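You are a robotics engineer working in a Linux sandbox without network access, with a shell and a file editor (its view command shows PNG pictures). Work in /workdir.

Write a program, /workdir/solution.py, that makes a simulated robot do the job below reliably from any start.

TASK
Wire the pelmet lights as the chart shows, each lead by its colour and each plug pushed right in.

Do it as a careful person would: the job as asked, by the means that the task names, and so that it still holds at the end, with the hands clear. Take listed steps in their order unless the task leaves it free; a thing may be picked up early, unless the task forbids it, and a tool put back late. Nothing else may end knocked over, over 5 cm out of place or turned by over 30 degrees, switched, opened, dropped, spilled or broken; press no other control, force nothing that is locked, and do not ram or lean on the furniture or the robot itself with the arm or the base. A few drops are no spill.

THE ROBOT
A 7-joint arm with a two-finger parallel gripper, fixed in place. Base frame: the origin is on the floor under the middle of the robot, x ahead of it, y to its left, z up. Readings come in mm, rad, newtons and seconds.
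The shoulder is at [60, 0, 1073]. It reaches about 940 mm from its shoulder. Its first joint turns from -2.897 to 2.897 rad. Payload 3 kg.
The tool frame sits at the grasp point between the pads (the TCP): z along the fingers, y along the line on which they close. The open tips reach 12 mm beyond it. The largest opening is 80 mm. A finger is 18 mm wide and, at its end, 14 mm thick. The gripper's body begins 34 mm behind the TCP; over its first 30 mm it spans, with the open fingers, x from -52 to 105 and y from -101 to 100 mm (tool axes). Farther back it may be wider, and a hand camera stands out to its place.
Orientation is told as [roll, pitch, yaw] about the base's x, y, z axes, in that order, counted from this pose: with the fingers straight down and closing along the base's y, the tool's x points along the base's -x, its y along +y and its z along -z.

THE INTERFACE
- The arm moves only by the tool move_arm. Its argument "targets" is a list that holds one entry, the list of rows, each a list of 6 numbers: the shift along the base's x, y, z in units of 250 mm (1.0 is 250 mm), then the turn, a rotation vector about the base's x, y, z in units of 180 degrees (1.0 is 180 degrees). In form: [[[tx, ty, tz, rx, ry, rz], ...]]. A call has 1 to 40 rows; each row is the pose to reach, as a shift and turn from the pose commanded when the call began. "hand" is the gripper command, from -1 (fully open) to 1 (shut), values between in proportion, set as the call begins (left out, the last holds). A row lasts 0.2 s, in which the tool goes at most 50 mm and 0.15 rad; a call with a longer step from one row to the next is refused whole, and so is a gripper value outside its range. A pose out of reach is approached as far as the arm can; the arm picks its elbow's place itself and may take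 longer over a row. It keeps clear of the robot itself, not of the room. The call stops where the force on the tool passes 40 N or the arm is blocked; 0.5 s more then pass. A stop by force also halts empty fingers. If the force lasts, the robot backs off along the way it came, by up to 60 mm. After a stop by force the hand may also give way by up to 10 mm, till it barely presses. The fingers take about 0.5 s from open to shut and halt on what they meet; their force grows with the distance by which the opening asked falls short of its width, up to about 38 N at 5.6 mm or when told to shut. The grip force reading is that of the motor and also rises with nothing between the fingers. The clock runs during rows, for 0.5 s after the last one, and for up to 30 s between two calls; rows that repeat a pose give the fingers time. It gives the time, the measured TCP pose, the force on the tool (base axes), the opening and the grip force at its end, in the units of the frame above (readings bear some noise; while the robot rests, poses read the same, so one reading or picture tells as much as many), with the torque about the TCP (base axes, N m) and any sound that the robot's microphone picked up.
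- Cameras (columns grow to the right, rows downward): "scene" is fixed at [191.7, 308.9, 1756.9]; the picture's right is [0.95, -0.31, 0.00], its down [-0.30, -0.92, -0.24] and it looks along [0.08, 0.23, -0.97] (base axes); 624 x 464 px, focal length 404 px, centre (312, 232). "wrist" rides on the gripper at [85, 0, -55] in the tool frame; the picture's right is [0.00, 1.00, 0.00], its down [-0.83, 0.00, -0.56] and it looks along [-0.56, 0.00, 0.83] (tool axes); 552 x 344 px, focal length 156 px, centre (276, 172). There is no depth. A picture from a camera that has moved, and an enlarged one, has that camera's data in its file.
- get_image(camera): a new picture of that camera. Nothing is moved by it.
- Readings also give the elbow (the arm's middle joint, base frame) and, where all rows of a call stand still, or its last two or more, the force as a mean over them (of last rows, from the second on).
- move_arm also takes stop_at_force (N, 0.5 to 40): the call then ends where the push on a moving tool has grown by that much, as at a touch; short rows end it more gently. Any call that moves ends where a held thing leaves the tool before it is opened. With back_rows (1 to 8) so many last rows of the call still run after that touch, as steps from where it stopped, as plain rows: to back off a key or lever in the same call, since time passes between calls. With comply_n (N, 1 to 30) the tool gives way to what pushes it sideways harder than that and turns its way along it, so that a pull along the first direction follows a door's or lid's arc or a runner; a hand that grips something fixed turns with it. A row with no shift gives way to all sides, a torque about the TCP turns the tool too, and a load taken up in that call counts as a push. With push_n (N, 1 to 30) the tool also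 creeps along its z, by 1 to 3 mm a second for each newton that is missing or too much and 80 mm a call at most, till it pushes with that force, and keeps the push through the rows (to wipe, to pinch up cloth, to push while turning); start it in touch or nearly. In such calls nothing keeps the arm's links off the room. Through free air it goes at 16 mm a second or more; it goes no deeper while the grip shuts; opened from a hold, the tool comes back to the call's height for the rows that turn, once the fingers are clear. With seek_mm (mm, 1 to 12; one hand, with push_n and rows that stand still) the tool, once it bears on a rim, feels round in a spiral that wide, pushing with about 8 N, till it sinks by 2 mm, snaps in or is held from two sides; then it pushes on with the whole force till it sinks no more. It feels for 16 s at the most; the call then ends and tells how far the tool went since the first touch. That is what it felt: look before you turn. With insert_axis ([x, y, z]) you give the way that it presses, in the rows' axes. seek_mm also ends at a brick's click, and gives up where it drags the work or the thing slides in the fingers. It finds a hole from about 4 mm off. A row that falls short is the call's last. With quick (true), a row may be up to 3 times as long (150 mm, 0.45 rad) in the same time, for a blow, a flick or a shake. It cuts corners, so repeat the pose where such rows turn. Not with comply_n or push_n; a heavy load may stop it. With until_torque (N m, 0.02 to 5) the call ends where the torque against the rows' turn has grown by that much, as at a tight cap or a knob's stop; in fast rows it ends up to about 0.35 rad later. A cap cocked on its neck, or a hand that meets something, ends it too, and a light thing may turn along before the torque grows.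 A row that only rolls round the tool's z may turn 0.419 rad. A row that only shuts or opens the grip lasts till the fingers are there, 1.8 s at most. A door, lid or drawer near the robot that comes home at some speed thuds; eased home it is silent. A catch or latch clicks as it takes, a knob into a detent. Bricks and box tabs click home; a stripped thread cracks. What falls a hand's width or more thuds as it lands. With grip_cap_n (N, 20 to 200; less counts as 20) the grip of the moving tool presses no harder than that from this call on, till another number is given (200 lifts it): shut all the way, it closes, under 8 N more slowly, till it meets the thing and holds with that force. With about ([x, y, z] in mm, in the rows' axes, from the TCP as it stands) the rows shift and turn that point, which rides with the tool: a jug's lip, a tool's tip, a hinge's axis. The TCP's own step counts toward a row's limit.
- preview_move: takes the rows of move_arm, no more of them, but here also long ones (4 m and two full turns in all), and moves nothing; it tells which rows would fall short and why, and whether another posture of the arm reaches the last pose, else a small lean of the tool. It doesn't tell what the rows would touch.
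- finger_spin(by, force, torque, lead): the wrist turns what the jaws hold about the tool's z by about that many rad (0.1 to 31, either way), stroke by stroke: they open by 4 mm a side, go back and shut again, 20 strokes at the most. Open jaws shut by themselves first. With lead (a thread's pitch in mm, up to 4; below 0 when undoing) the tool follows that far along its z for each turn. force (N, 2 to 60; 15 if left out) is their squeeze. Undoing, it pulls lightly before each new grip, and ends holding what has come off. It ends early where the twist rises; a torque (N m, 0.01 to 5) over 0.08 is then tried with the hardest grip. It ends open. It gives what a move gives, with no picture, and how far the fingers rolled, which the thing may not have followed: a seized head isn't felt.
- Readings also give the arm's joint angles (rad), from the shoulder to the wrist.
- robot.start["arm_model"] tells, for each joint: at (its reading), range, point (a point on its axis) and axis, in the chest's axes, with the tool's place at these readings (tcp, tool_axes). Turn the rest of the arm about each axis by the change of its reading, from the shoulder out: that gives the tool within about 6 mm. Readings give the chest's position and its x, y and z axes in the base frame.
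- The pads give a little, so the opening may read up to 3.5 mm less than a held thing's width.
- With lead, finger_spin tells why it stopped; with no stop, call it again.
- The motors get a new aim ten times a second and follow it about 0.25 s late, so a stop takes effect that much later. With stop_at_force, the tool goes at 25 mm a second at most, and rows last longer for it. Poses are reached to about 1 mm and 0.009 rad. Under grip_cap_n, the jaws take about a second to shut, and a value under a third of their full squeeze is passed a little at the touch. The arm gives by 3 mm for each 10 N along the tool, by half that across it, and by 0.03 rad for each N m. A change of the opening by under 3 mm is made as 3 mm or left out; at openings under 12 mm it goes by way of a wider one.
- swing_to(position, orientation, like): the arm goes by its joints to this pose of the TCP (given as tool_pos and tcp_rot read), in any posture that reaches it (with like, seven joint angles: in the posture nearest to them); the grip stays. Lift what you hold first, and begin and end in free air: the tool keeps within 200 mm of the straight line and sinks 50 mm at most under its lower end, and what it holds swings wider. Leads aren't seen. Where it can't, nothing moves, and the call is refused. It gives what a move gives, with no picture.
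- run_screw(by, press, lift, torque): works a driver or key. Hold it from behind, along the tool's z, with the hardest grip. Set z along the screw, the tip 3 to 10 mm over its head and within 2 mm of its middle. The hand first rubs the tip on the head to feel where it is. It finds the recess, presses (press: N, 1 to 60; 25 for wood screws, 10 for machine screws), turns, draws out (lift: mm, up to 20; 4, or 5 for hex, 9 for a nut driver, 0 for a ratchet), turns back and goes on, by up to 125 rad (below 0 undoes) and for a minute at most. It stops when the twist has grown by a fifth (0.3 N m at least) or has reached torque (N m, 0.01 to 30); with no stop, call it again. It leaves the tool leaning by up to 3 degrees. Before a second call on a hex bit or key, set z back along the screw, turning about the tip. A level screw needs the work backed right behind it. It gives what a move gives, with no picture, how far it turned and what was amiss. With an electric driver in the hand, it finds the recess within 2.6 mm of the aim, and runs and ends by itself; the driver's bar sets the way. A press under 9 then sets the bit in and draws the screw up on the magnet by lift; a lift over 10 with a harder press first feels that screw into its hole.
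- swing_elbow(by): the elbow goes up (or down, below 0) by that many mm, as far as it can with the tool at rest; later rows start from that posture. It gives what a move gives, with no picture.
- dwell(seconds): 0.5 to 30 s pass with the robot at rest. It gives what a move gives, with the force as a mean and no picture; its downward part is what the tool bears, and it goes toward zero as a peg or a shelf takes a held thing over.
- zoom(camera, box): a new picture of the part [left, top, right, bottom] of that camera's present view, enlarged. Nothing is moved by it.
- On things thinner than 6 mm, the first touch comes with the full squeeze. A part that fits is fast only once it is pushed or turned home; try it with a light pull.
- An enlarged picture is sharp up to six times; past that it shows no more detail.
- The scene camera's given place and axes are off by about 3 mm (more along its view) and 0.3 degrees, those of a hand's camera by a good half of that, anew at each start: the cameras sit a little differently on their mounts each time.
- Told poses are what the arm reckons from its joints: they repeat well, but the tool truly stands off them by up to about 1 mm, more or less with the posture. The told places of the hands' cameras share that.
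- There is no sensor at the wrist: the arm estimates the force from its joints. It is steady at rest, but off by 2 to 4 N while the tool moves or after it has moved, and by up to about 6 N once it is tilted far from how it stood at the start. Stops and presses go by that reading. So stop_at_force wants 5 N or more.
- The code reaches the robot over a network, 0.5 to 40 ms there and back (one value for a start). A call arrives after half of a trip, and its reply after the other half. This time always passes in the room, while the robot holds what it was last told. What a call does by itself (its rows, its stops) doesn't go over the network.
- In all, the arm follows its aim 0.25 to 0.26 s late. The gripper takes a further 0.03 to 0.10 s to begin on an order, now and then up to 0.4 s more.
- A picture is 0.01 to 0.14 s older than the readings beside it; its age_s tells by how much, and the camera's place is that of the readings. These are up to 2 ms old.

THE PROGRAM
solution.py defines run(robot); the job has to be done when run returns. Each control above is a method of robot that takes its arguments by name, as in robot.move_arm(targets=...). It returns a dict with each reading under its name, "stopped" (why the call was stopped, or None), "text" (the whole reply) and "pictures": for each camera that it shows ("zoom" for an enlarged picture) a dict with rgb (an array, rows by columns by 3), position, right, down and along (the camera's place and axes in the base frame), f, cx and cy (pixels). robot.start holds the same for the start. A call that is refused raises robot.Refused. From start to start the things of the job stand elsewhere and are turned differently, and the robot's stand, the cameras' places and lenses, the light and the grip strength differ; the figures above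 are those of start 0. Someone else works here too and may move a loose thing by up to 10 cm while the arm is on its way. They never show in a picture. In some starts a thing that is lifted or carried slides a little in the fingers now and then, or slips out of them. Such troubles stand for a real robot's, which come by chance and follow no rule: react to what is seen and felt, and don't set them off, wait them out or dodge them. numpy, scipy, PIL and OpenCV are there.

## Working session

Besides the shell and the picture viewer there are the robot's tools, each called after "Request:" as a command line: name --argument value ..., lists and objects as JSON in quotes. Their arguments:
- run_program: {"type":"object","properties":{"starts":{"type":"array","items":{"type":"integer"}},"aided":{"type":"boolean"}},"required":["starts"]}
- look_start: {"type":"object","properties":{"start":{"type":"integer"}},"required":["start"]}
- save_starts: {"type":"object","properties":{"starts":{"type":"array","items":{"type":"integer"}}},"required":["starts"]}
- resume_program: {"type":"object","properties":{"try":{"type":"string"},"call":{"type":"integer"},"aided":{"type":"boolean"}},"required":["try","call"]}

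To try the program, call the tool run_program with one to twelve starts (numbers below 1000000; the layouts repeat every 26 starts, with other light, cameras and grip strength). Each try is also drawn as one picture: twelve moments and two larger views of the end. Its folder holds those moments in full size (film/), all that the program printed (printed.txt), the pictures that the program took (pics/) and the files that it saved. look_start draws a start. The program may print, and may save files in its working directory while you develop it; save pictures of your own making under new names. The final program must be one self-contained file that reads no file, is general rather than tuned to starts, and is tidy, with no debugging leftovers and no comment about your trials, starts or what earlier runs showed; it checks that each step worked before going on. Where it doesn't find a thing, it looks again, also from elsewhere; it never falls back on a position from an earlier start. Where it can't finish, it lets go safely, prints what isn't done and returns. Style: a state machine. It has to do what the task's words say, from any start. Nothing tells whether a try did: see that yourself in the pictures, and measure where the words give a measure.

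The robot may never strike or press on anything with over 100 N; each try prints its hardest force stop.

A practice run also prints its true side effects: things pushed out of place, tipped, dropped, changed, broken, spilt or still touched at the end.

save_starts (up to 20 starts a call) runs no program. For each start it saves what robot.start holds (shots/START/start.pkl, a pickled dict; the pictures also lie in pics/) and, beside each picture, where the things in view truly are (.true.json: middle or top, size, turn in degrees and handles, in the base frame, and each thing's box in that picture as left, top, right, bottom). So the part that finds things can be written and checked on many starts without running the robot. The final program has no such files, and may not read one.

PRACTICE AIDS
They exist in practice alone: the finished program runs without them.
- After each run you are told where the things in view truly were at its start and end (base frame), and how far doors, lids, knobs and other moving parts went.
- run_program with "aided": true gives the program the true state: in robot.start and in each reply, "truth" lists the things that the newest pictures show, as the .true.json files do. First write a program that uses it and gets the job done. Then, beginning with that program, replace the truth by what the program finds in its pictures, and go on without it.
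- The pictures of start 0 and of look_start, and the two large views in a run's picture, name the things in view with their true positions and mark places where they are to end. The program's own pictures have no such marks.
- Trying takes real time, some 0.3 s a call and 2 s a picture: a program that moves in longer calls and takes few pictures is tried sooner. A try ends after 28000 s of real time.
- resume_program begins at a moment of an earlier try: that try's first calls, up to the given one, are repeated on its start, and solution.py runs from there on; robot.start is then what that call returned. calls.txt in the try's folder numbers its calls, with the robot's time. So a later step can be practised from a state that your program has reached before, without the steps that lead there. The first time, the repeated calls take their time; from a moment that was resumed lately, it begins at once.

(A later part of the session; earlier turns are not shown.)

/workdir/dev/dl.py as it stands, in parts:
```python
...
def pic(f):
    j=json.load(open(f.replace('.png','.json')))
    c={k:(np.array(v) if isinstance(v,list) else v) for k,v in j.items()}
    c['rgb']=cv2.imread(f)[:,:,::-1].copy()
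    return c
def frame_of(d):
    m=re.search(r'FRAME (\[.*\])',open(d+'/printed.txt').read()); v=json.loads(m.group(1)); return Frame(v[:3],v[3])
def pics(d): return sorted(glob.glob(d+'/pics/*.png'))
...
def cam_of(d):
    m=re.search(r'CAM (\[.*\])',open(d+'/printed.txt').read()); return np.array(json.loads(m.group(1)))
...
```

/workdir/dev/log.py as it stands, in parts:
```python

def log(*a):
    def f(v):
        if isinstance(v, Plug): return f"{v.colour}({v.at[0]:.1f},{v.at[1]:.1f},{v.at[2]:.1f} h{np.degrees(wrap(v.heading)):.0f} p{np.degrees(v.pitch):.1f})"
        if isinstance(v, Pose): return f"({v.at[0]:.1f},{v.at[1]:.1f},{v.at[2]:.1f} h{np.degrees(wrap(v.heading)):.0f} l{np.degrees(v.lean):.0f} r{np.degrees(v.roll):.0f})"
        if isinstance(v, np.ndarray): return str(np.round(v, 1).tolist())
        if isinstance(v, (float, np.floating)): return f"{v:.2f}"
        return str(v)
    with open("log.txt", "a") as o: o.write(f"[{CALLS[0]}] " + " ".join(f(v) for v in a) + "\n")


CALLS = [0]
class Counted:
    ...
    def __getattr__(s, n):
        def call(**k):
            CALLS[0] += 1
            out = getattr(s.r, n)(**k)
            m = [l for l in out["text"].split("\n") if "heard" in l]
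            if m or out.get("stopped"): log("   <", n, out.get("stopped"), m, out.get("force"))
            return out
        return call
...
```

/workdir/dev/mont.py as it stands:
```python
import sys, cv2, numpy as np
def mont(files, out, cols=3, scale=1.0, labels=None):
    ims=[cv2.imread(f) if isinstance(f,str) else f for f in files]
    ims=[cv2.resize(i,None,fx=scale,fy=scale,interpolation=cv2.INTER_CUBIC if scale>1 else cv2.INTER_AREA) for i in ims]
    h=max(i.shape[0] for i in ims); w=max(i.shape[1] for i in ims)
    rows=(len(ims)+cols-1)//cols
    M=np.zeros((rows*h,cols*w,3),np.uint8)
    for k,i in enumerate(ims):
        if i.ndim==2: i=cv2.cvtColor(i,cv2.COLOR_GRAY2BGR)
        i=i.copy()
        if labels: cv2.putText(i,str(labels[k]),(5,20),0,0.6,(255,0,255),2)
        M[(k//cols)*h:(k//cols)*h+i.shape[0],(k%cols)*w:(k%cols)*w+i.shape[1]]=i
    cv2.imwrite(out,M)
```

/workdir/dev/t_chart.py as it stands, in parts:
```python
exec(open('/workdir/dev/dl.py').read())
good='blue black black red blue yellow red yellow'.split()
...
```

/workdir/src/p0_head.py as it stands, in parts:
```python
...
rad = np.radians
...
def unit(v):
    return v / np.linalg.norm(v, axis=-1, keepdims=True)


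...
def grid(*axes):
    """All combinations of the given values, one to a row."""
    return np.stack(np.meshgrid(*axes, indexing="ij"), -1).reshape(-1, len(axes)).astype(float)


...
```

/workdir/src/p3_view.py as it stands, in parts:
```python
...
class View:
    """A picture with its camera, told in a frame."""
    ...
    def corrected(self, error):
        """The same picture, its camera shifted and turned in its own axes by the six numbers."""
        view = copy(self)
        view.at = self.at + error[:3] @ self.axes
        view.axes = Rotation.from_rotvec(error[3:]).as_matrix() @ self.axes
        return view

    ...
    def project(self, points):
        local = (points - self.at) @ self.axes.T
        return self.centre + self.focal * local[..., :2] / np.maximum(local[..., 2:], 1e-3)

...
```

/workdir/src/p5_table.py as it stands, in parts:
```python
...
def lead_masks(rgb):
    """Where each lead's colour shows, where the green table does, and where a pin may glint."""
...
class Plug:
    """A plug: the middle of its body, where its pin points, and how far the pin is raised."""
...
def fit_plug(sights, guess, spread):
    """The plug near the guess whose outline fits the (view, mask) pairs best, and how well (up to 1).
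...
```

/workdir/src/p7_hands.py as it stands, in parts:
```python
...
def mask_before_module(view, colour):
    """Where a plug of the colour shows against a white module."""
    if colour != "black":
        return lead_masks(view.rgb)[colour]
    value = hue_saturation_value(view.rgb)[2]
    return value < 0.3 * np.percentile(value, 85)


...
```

```bash
cd /workdir; grep -v "force on the tool changed by\|it sank and bears" runs/012_start13/log.txt | grep -v SURVEY | cut -c1-170 | head -120
```

```text
[14] FRAME [325.5429970612603, 634.1055843059046, 740.2471645470517, -0.0035765158016828197]
[14] CAM [-1.5625316633253612, 1.2519536978013395, 0.5862822886018215, 0.0018537705713966284, -0.0013399774769011952, -0.00258223408822183]
[14] ['blue', 'black', 'black', 'red', 'blue', 'yellow', 'red', 'yellow']
[20] lay stiff yellow(40.0,-150.0,7.0 h0 p0.0) 0.42
[20] MOVE yellow (-131.0,-67.6,16.3 h58 l25 r0) slack 66.00 twist 55.00 False
[24] cable off by [-0.0, 0.2, 0.0] down -0.29
[25] shut 2.20
[27] laid 1.80
[35] lay draw black(283.9,-189.6,7.0 h129 p0.0) 1.62
[35] MOVE black (211.9,-40.2,16.3 h104 l25 r0) slack 90.00 twist -55.00 False
[39] cable off by [0.5, 1.4, 0.0] down -0.59
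[40] shut 2.20
[42] laid 2.20
[50] PLUG black(151.1,-89.3,7.0 h163 p0.0) twist -24.00 to OUT 0.00
[52] hover black(149.4,-90.7,7.0 h159 p0.0) 0.70
[54] hover black(150.2,-91.3,8.5 h157 p-4.2) 0.68
[57] shut 13.00
[60] held black(-5.8,0.2,-6.4 h0 p-10.0) 0.56 13.00
[62] felt 5.55
[63] pushed 22 3.53 False [-1.2, -0.4, -2.0] [-0.2, -3.5, 0.2]
[64] pushed 30 0.92 True [-1.7, -0.1, -1.2] [0.2, -0.9, 0.5]
[72] PLUG yellow(43.2,-148.9,7.0 h0 p0.0) twist 0.00 to SHELF 0.00
[74] hover yellow(45.2,-148.9,7.0 h2 p0.0) 0.92
[76] hover yellow(41.9,-149.0,10.5 h2 p-7.0) 0.90
[79] shut 13.30
[82] held yellow(-5.8,-0.2,-10.5 h0 p9.0) 0.70 13.30
[84] felt 9.09
[85] pushed 22 5.48 False [-3.2, -4.9, -1.6] [0.6, -5.5, 6.2]
[86] pushed 30 5.40 False [-2.0, -9.3, -1.6] [0.5, -5.4, 6.2]
[86] TROUBLE no snap
[96] PLUG yellow(61.2,-219.6,7.0 h-70 p0.0) twist -33.00 to SHELF 0.00
[98] hover yellow(60.0,-220.9,7.0 h-69 p0.0) 0.90
[100] hover yellow(60.3,-219.5,8.5 h-71 p-3.6) 0.85
[103] shut 13.30
[106] held yellow(4.5,0.8,-11.1 h0 p10.2) 0.73 13.00
[108] felt 0.92
[109] pushed 22 -3.43 False [2.3, -7.2, -2.0] [-0.6, 3.4, 1.5]
[110] pushed 30 -3.54 False [9.1, 3.5, -5.4] [-0.6, 3.5, 1.2]
[110] TROUBLE no snap
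[120] PLUG yellow(356.1,-168.4,7.0 h-75 p0.0) twist 24.00 to SHELF 0.00
[122] hover yellow(356.0,-169.8,7.0 h-77 p0.0) 0.93
[124] hover yellow(355.1,-168.8,8.4 h-75 p-3.4) 0.67
[127] shut 13.00
[130] held yellow(3.5,0.0,-10.8 h0 p8.0) 0.75 13.00
[132] felt -0.96
[133]    < move_arm None ['heard: snap'] [1.1, -11.0, 0.3]
[133] pushed 22 -6.15 True [1.1, -11.0, 0.3] [0.2, 6.1, 0.7]
[141] PLUG blue(133.3,-170.9,7.0 h139 p0.0) twist 0.00 to SINK 0.00
[143] hover blue(132.5,-170.3,7.0 h145 p0.0) 0.92
[145] hover blue(134.3,-171.7,9.5 h144 p-3.6) 0.92
[148] shut 13.00
[151] held blue(8.3,0.5,-11.2 h0 p-0.8) 0.87 13.00
[153] felt -6.98
[154] pushed 22 -9.63 False [-1.3, -2.6, -0.9] [-0.3, 9.6, 1.2]
[155] pushed 30 -9.70 False [-1.1, -0.7, -1.7] [-0.2, 9.7, 0.7]
[155] TROUBLE no snap
[159]    < move_arm None ['heard: thud, thud'] [0.0, -1.8, -0.7]
[165] PLUG black(-0.0,-241.2,7.0 h-111 p0.0) twist -33.00 to IN 0.00
[167] hover black(-1.5,-243.0,7.0 h-117 p0.0) 0.71
[169] hover black(-0.3,-242.2,8.6 h-120 p-4.0) 0.77
[172] shut 13.00
[175] held black(-4.7,0.1,-6.1 h0 p-9.5) 0.64 13.00
[177] felt 6.84
[178] pushed 22 1.71 True [-2.9, -2.3, 1.5] [-0.1, -1.7, 0.4]
[186] lay stiff red(80.0,-230.0,7.0 h0 p0.0) 0.53
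[186] MOVE red (-59.9,-260.8,17.0 h161 l-25 r0) slack 0.00 twist 0.00 True
[188] hover red(-56.7,-261.4,7.0 h-19 p0.0) 0.92
[190] hover red(-55.7,-261.8,11.7 h-18 p21.4) 0.92
[193] shut 13.00
[195] laid 13.00
[203] lay draw yellow(209.5,-129.9,7.0 h75 p0.0) 0.63
[203] MOVE yellow (309.0,-68.0,16.3 h62 l25 r0) slack 114.00 twist 20.00 True
[205] TROUBLE the yellow lead is not where it was seen
[213] lay stiff yellow(200.0,-110.0,7.0 h120 p0.0) 0.25
[213] MOVE yellow (220.4,-48.6,17.0 h92 l25 r0) slack 0.00 twist -18.00 False
[215] hover yellow(215.3,-28.7,7.0 h99 p0.0) 0.37
[215] TROUBLE the yellow plug is not where it was seen
[223] PLUG red(90.0,-229.8,7.0 h3 p0.0) twist 0.00 to HOB 0.00
[225] hover red(92.3,-230.1,7.0 h2 p0.0) 0.92
[227] hover red(89.1,-230.5,10.7 h2 p-9.0) 0.84
[230] shut 13.30
[233] held red(5.4,0.3,-9.4 h0 p-8.2) 0.86 13.30
[235] felt -5.34
[236] pushed 22 -10.18 True [-1.6, -1.5, -1.4] [0.1, 10.2, -0.5]
[244] PLUG red(44.6,-147.1,7.0 h19 p0.0) twist 12.00 to 1 0.00
[246] hover red(45.9,-147.9,7.0 h20 p0.0) 0.88
[248] hover red(44.1,-149.2,9.2 h22 p-3.2) 0.88
[251] shut 13.30
[254] held red(7.2,-0.1,-8.0 h0 p-2.5) 0.86 13.30
[256] felt -4.20
[257] pushed 22 -9.83 True [-1.1, -3.3, -0.5] [0.3, 9.8, -0.4]
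[265] lay stiff yellow(200.0,-190.0,7.0 h160 p0.0) 0.44
[265] MOVE yellow (266.9,-80.7,16.3 h112 l25 r0) slack 66.00 twist -38.00 False
[269] cable off by [2.0, 3.5, 0.0] down -0.69
[270] shut 3.20
[271]    < move_arm stopped in row 10: the force on the tool passed its limit at 57 N (the readings are from after the stop); the commanded pose is now the measured one [
[271] TROUBLE stopped in row 10: the force on the tool passed its limit at 57 N (the readings are from after the stop); the commanded pose is now the measured one
[272]    < move_arm stopped in row 5: the force on the tool passed its limit at 45 N (the readings are from after the stop); the commanded pose is now the measured one ['
[281] PLUG yellow(208.0,-194.4,7.0 h157 p0.0) twist -12.00 to 3 0.00
[283] hover yellow(204.7,-195.0,7.0 h150 p0.0) 0.74
[285] hover yellow(208.8,-197.1,10.8 h150 p-4.0) 0.91
[288] shut 13.00
[291] held yellow(-1.3,0.0,-12.5 h0 p9.5) 0.71 13.00
[293] felt 6.77
[294] pushed 22 2.18 False [-1.7, -0.3, 0.8] [0.4, -2.2, 2.8]
[295] pushed 30 2.00 False [1.3, -2.2, 1.6] [0.3, -2.0, 2.8]
[295] TROUBLE no snap
[305] PLUG yellow(307.2,-80.8,7.0 h96 p0.0) twist 0.00 to 3 0.00
[307] hover yellow(306.4,-80.1,7.0 h93 p0.0) 0.92
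[309] hover yellow(306.5,-83.0,9.6 h93 p-2.2) 0.90
[312] shut 13.00
[315] held yellow(2.5,0.6,-11.5 h0 p1.7) 0.67 13.00
[317] felt -3.55
[318] pushed 22 -6.94 True [-1.5, 0.1, 1.1] [-0.3, 6.9, 0.5]
[326] nothing to do
```

```bash
cd /workdir && cat > dev/sv.py <<'E'
import sys,glob,cv2
sys.path.insert(0,'/workdir/dev')
from mont import mont
d=glob.glob(f'/workdir/runs/{sys.argv[1]}')[0]
fs=sorted(glob.glob(d+'/s[0-9]*.png'))
a,b=(int(sys.argv[2]),int(sys.argv[3])) if len(sys.argv)>2 else (1,99)
fs=fs[a-1:b]
mont(fs,'/workdir/dev/m0.png',3 if len(fs)>6 else 2,0.66 if len(fs)>6 else 0.9,labels=[f[-6:-4] for f in fs])
E
python3 dev/sv.py 012_start13
```

```text
(no output)
```

View /workdir/dev/m0.png

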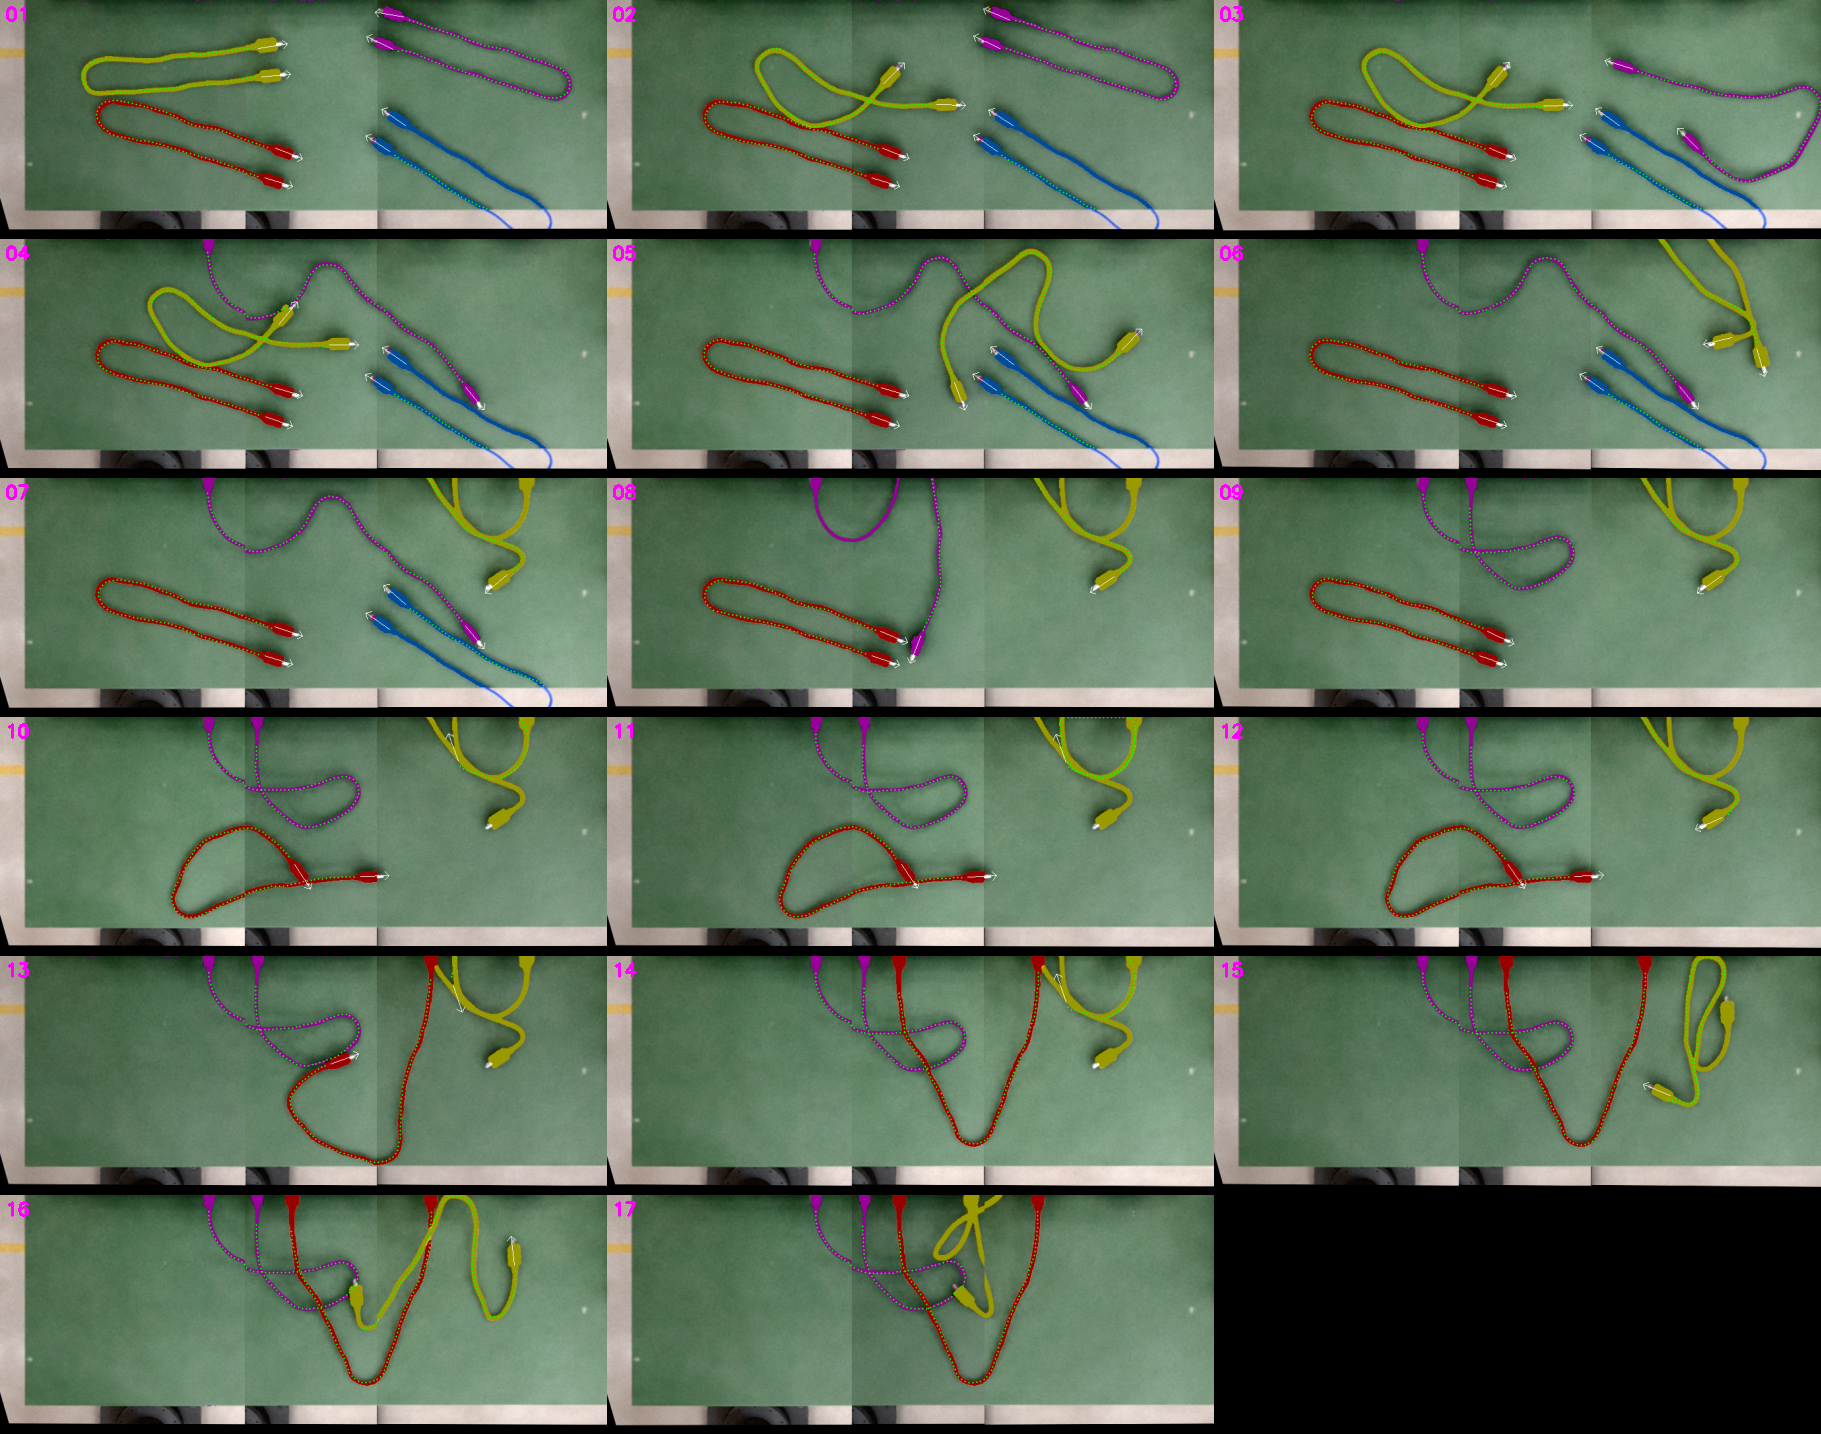

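```bash
cd /workdir && python3 - <<'E'
s=open('dev/log.py').read()
s=s.replace('''            CALLS[0] += 1
''','''            CALLS[0] += 1
            import time
            CALLS.append(time.time()) if len(CALLS) == 1 else None
            if CALLS[0] > 900 or time.time() - CALLS[1] > 2400: raise SystemExit("dev cap")
''').replace('''            if m or out.get("stopped"): log("   <", n, out.get("stopped"), m, out.get("force"))''','''            st = out.get("stopped") or ""
            if m or (st and "as much as was asked" not in st and "it sank" not in st): log("   <", st[:70], m, out.get("force"))''')
s=s.replace('''def log(*a):
''','''LINES = [0]


def log(*a):
    LINES[0] += 1
    if LINES[0] > 3000: raise SystemExit("dev cap")
''')
open('dev/log.py','w').write(s)
d=open('dev/dl.py').read()
d=d.replace("open(d+'/printed.txt').read()","open(d+('/log.txt' if os.path.exists(d+'/log.txt') else '/printed.txt')).read()")
d+='''
def log(*a): pass
def call_pic(d,n):
    "picture taken by call n"
    fs=pics(d)[2:]; calls=[int(l.split()[0]) for l in open(d+'/calls.txt') if l.split()[-1] in('zoom','get_image')]
    return fs[calls.index(n)]
def draw_plug(im,view,plug,col=(0,255,0)):
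    R=Rotation.from_euler('ZY',[plug.heading,-plug.pitch]).as_matrix()
    P=grid([-12,12],[-5,5],[-5,5]); sph=unit(np.random.RandomState(0).randn(60,3))*2
    px=view.project(plug.at+(P[:,None]+sph).reshape(-1,3)@R.T)
    cv2.polylines(im,[cv2.convexHull(np.round(px).astype(np.int32))],True,col,1)
'''
open('dev/dl.py','w').write(d)
E
grep -n "heard" runs/012_start13/log.txt | cut -c1-60,130-260 | head; sed -n '1,2000p' runs/012_start24/log.txt | grep -n -m3 -B3 TROUBLE | cut -c1-200; tail -3 runs/012_start24/log.txt | cut -c1-200;  rm -rf runs/012_start24/pics/[0-9][0-9][0-9][0-9]* ; cat > dev/a1.py <<'E'
exec(open('/workdir/dev/dl.py').read())
d='runs/012_start13'; F=frame_of(d); C=cam_of(d)
ims=[]
for col,ns in (('black',(52,54,60)),('yellow',(74,76,82)),('blue',(143,145,151)),('red',(225,227,233))):
    for k,n in enumerate(ns):
        v=View(pic(call_pic(d,n)),F).corrected(C)
        m=lead_masks(v.rgb)[col] if k<2 else mask_before_module(v,col)
        im=v.rgb[:,:,::-1].copy(); cs,_=cv2.findContours(m.astype(np.uint8),cv2.RETR_LIST,cv2.CHAIN_APPROX_NONE); cv2.drawContours(im,cs,-1,(255,0,255),1)
        ims.append(im)
mont(ims,'dev/m0.png',3,1)
E
python3 dev/a1.py
```

```text
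28:[64]    < move_arm stopped in row 3: it sank and bears agd one ['heard: snap'] [-1.7, -0.1, -1.2]
61:[133]    < move_arm None ['heard: snap'] [1.1, -11.0, 0.3
76:[159]    < move_arm None ['heard: thud, thud'] [0.0, -1.8
85:[178]    < move_arm stopped in row 3: it sank and bears aed one ['heard: snap'] [-2.9, -2.3, 1.5]
112:[236]    < move_arm stopped in row 3: it sank and bears red one ['heard: snap'] [-1.6, -1.5, -1.4]
122:[257]    < move_arm stopped in row 3: it sank and bears red one ['heard: snap'] [-1.1, -3.3, -0.5]
132:[272]    < move_arm stopped in row 5: the force on the tthe commanded pose is now the measured one ['heard: pop'] [-2.4, -0.1, -0.8]
154:[318]    < move_arm stopped in row 3: it sank and bears red one ['heard: snap'] [-1.5, 0.1, 1.1]
57-[129] pushed 22 -4.30 False [-8.1, -4.1, -3.2] [-0.5, 4.3, 0.0]
58-[130]    < move_arm stopped in row 3: it sank and bears again, or is held from two sides; the commanded pose is now the measured one [] [-0.1, 0.7, 1.0]
59-[130] pushed 30 -5.51 False [-0.1, 0.7, 1.0] [-0.3, 5.5, 0.2]
60:[130] TROUBLE no snap
--
69-[153] pushed 22 -7.03 False [2.2, -7.5, -6.5] [0.1, 7.0, -0.1]
70-[154]    < move_arm stopped in row 3: it sank and bears again, or is held from two sides; the commanded pose is now the measured one ['heard: snap'] [-0.6, 0.0, -0.5]
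71-[154] pushed 30 -11.31 True [-0.6, 0.0, -0.5] [-0.3, 11.3, 0.2]
72:[157] TROUBLE the arm fell short
73:[160] TROUBLE the arm fell short
[31823] TROUBLE the arm fell short
[31825] TROUBLE the arm fell short
[31827] TROUBLE the arm fell short
```

View /workdir/dev/m0.png

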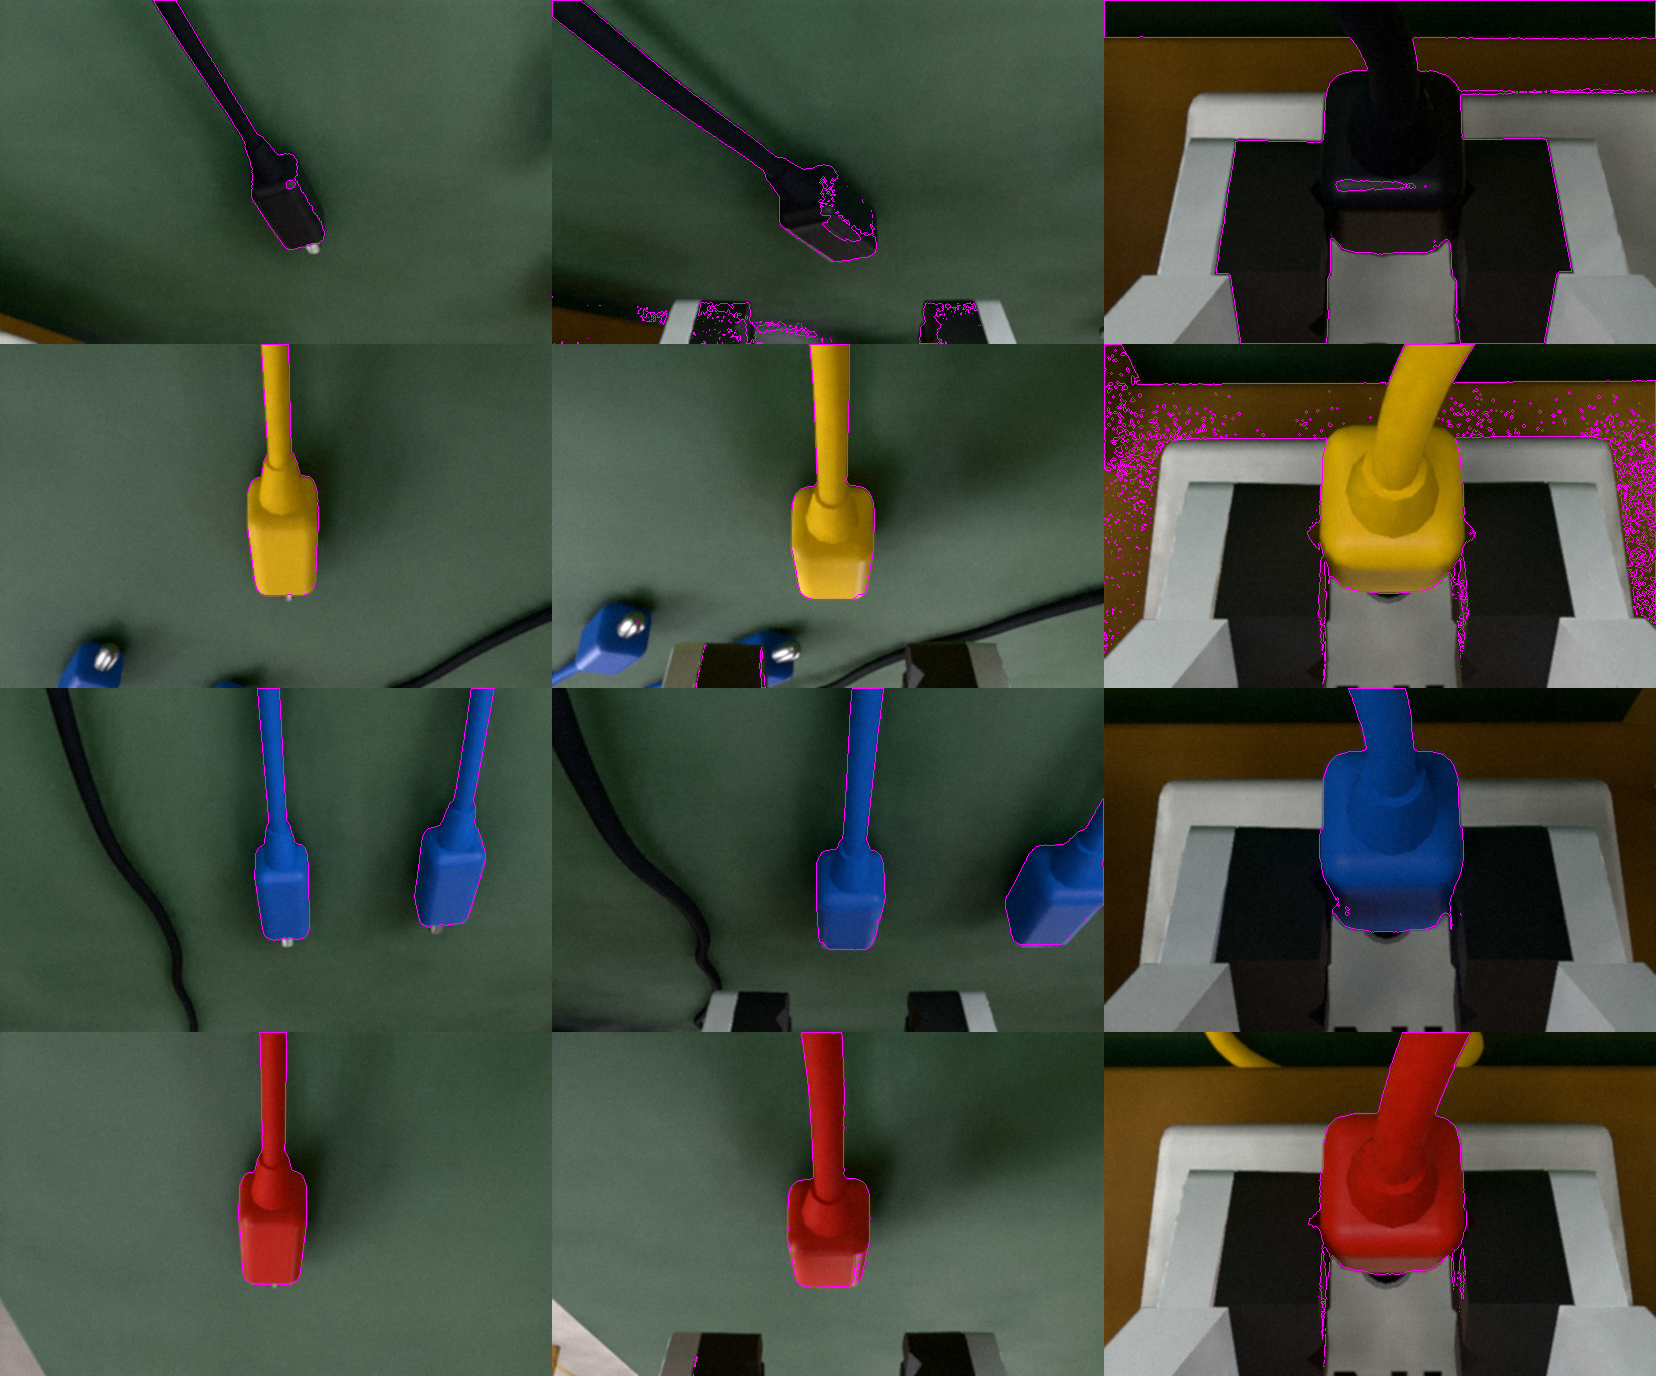

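```bash
cd /workdir && cat > dev/a1.py <<'E'
exec(open('/workdir/dev/dl.py').read())
d='runs/012_start13'; F=frame_of(d); C=cam_of(d)
ims=[]
for col,ns,g in (('yellow',(74,76),(45,-149,2)),('blue',(143,145),(132.5,-170.3,145)),('red',(225,227),(92.3,-230,2))):
    vs=[View(pic(call_pic(d,n)),F).corrected(C) for n in ns]
    p0=Plug(col,np.array([g[0],g[1],7.]),rad(g[2]))
    p,m=fit_plug([(v,lead_masks(v.rgb)[col]) for v in vs],p0,(2,1,0,rad(3),0))
    print(p,m,[fit_plug([(v,lead_masks(v.rgb)[col])],p0,(2,1,0,rad(3),0))[0].at.round(1) for v in vs])
    for v in vs:
        im=v.rgb[:,:,::-1].copy(); draw_plug(im,v,p); c=v.project(p.at).astype(int)
        ims.append(im[c[1]-100:c[1]+100,c[0]-70:c[0]+70])
mont(ims,'dev/m0.png',6,2.2)
E
python3 dev/a1.py
```

```text
Plug(colour='yellow', at=array([  45.19638822, -148.89308102,    7.        ]), heading=np.float64(0.0270526034059121), pitch=np.float64(0.0)) 0.7335679759237447 [array([  45.2, -148.8,    7. ]), array([  48.7, -149. ,    7. ])]
Plug(colour='blue', at=array([ 132.17233918, -170.07056943,    7.        ]), heading=np.float64(2.5097834643678465), pitch=np.float64(0.0)) 0.9279863677802597 [array([ 132.4, -170.4,    7. ]), array([ 130.7, -168.7,    7. ])]
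Plug(colour='red', at=array([  92.01239758, -230.36025664,    7.        ]), heading=np.float64(0.042760566673861085), pitch=np.float64(0.0)) 0.7327700781436173 [array([  92.1, -230.3,    7. ]), array([  95.5, -230.4,    7. ])]
```

View /workdir/dev/m0.png

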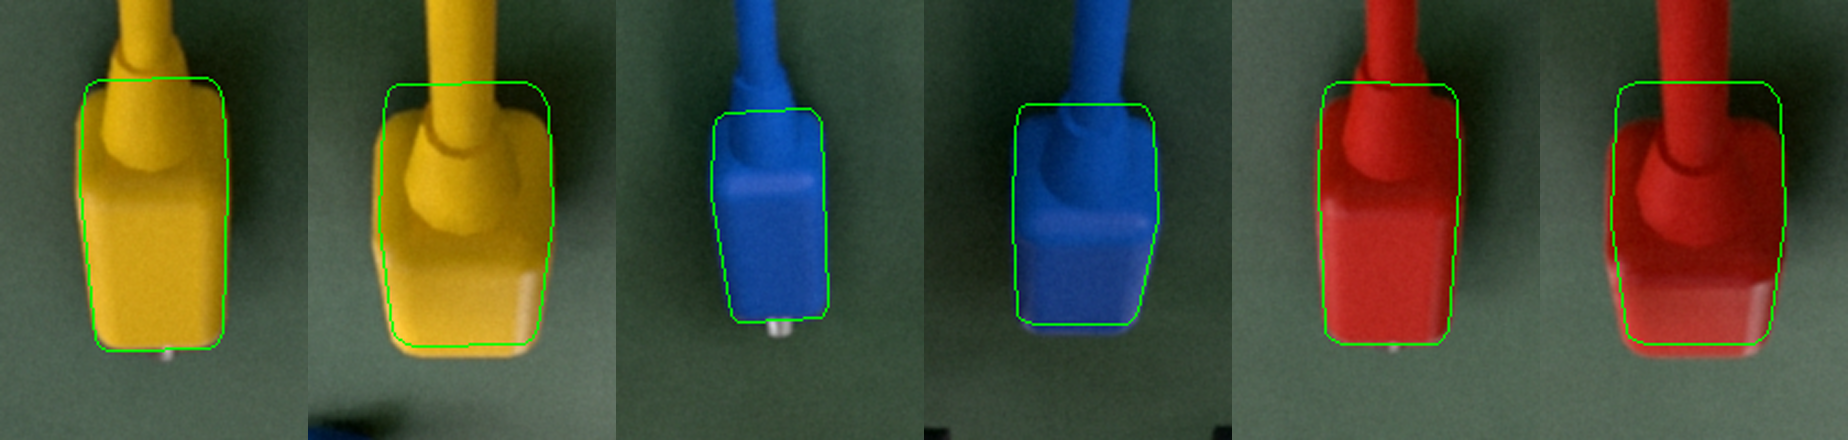

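```bash
cd /workdir && grep "TROUBLE\|PLUG\|MOVE\|passed its\|pop\|snap'" runs/012_start0/log.txt | sed 's/stopped in row.*limit at/LIMIT/; s/(the readings.*//; s/< move_arm stopped.*one//' | cut -c1-110 | head -44; python3 dev/sv.py 012_start0 1 18
```

```text
[20] MOVE black (139.7,-80.7,16.3 h123 l25 r0) slack 54.00 twist -38.00 False
[35] MOVE yellow (-67.0,-66.0,16.3 h56 l25 r0) slack 54.00 twist 38.00 False
[50] PLUG black(62.9,-109.7,7.0 h125 p0.0) twist 0.00 to OUT 0.00
[63]     ['heard: snap'] [-0.8, -0.4, -1.6]
[71] PLUG yellow(24.7,-86.9,7.0 h65 p0.0) twist 0.00 to SHELF 0.00
[84]     ['heard: snap'] [-0.8, -3.3, -1.1]
[92] MOVE red (-41.7,-162.5,16.3 h27 l25 r0) slack 30.00 twist 0.00 True
[107] PLUG blue(-22.8,-270.9,7.0 h-177 p0.0) twist 0.00 to SINK 0.00
[121] TROUBLE no snap
[131] PLUG blue(-309.6,-144.0,7.0 h93 p0.0) twist 0.00 to SINK 0.00
[145] TROUBLE no snap
[155] PLUG blue(-309.8,-144.8,7.0 h90 p0.0) twist -24.00 to SINK 0.00
[169] TROUBLE no snap
[179] PLUG blue(-311.6,-141.3,7.0 h90 p0.0) twist 33.00 to SINK 0.00
[193] TROUBLE no snap
[203] PLUG blue(-310.1,-146.0,7.0 h95 p0.0) twist 0.00 to SINK 0.00
[217] TROUBLE no snap
[227] PLUG blue(-310.3,-143.5,7.0 h93 p0.0) twist -24.00 to SINK 0.00
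[241] TROUBLE no snap
[251] PLUG blue(-312.6,-146.5,7.0 h95 p0.0) twist 24.00 to SINK 0.00
[265] TROUBLE no snap
[275] MOVE blue (-78.4,-226.0,13.5 h41 l0 r0) slack 42.00 twist 0.00 False
[290] PLUG blue(58.3,-245.6,7.0 h44 p0.0) twist 0.00 to SINK 0.00
[303]     ['heard: snap'] [-0.6, -1.6, 2.5]
[311] PLUG blue(-318.2,-138.5,7.0 h92 p0.0) twist 0.00 to 2 0.00
[325] TROUBLE no snap
[335] MOVE black (-104.5,-164.9,16.3 h170 l25 r0) slack 66.00 twist -55.00 False
[350] MOVE black (-151.7,-64.0,16.3 h87 l25 r0) slack 66.00 twist 0.00 False
[355] TROUBLE the fingers shut to 0 mm, which is no cable
[363] MOVE black (-153.8,-60.1,16.3 h112 l25 r0) slack 66.00 twist 20.00 False
[365] TROUBLE the black lead is not where it was seen
[373] MOVE black (-152.2,-60.8,16.3 h86 l25 r0) slack 66.00 twist 0.00 False
[378] TROUBLE the fingers shut to 0 mm, which is no cable
[386] PLUG yellow(-183.2,-229.9,7.0 h-162 p0.0) twist 0.00 to 3 0.00
[400] TROUBLE no snap
[410] MOVE black (-146.1,-82.6,16.3 h-83 l-25 r0) slack 78.00 twist 0.00 True
[415] TROUBLE the fingers shut to 0 mm, which is no cable
[423] MOVE black (-145.1,-94.8,16.3 h96 l25 r0) slack 90.00 twist 0.00 False
[428] TROUBLE the fingers shut to 0 mm, which is no cable
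[436] MOVE black (-149.4,-59.4,16.3 h116 l25 r0) slack 54.00 twist 20.00 False
[438] TROUBLE the black lead is not where it was seen
[446] MOVE black (-147.8,-73.7,16.3 h59 l25 r0) slack 66.00 twist -38.00 False
[448] TROUBLE the black lead is not where it was seen
[456] MOVE black (-143.4,-107.4,16.3 h-78 l-25 r0) slack 102.00 twist 0.00 True
```

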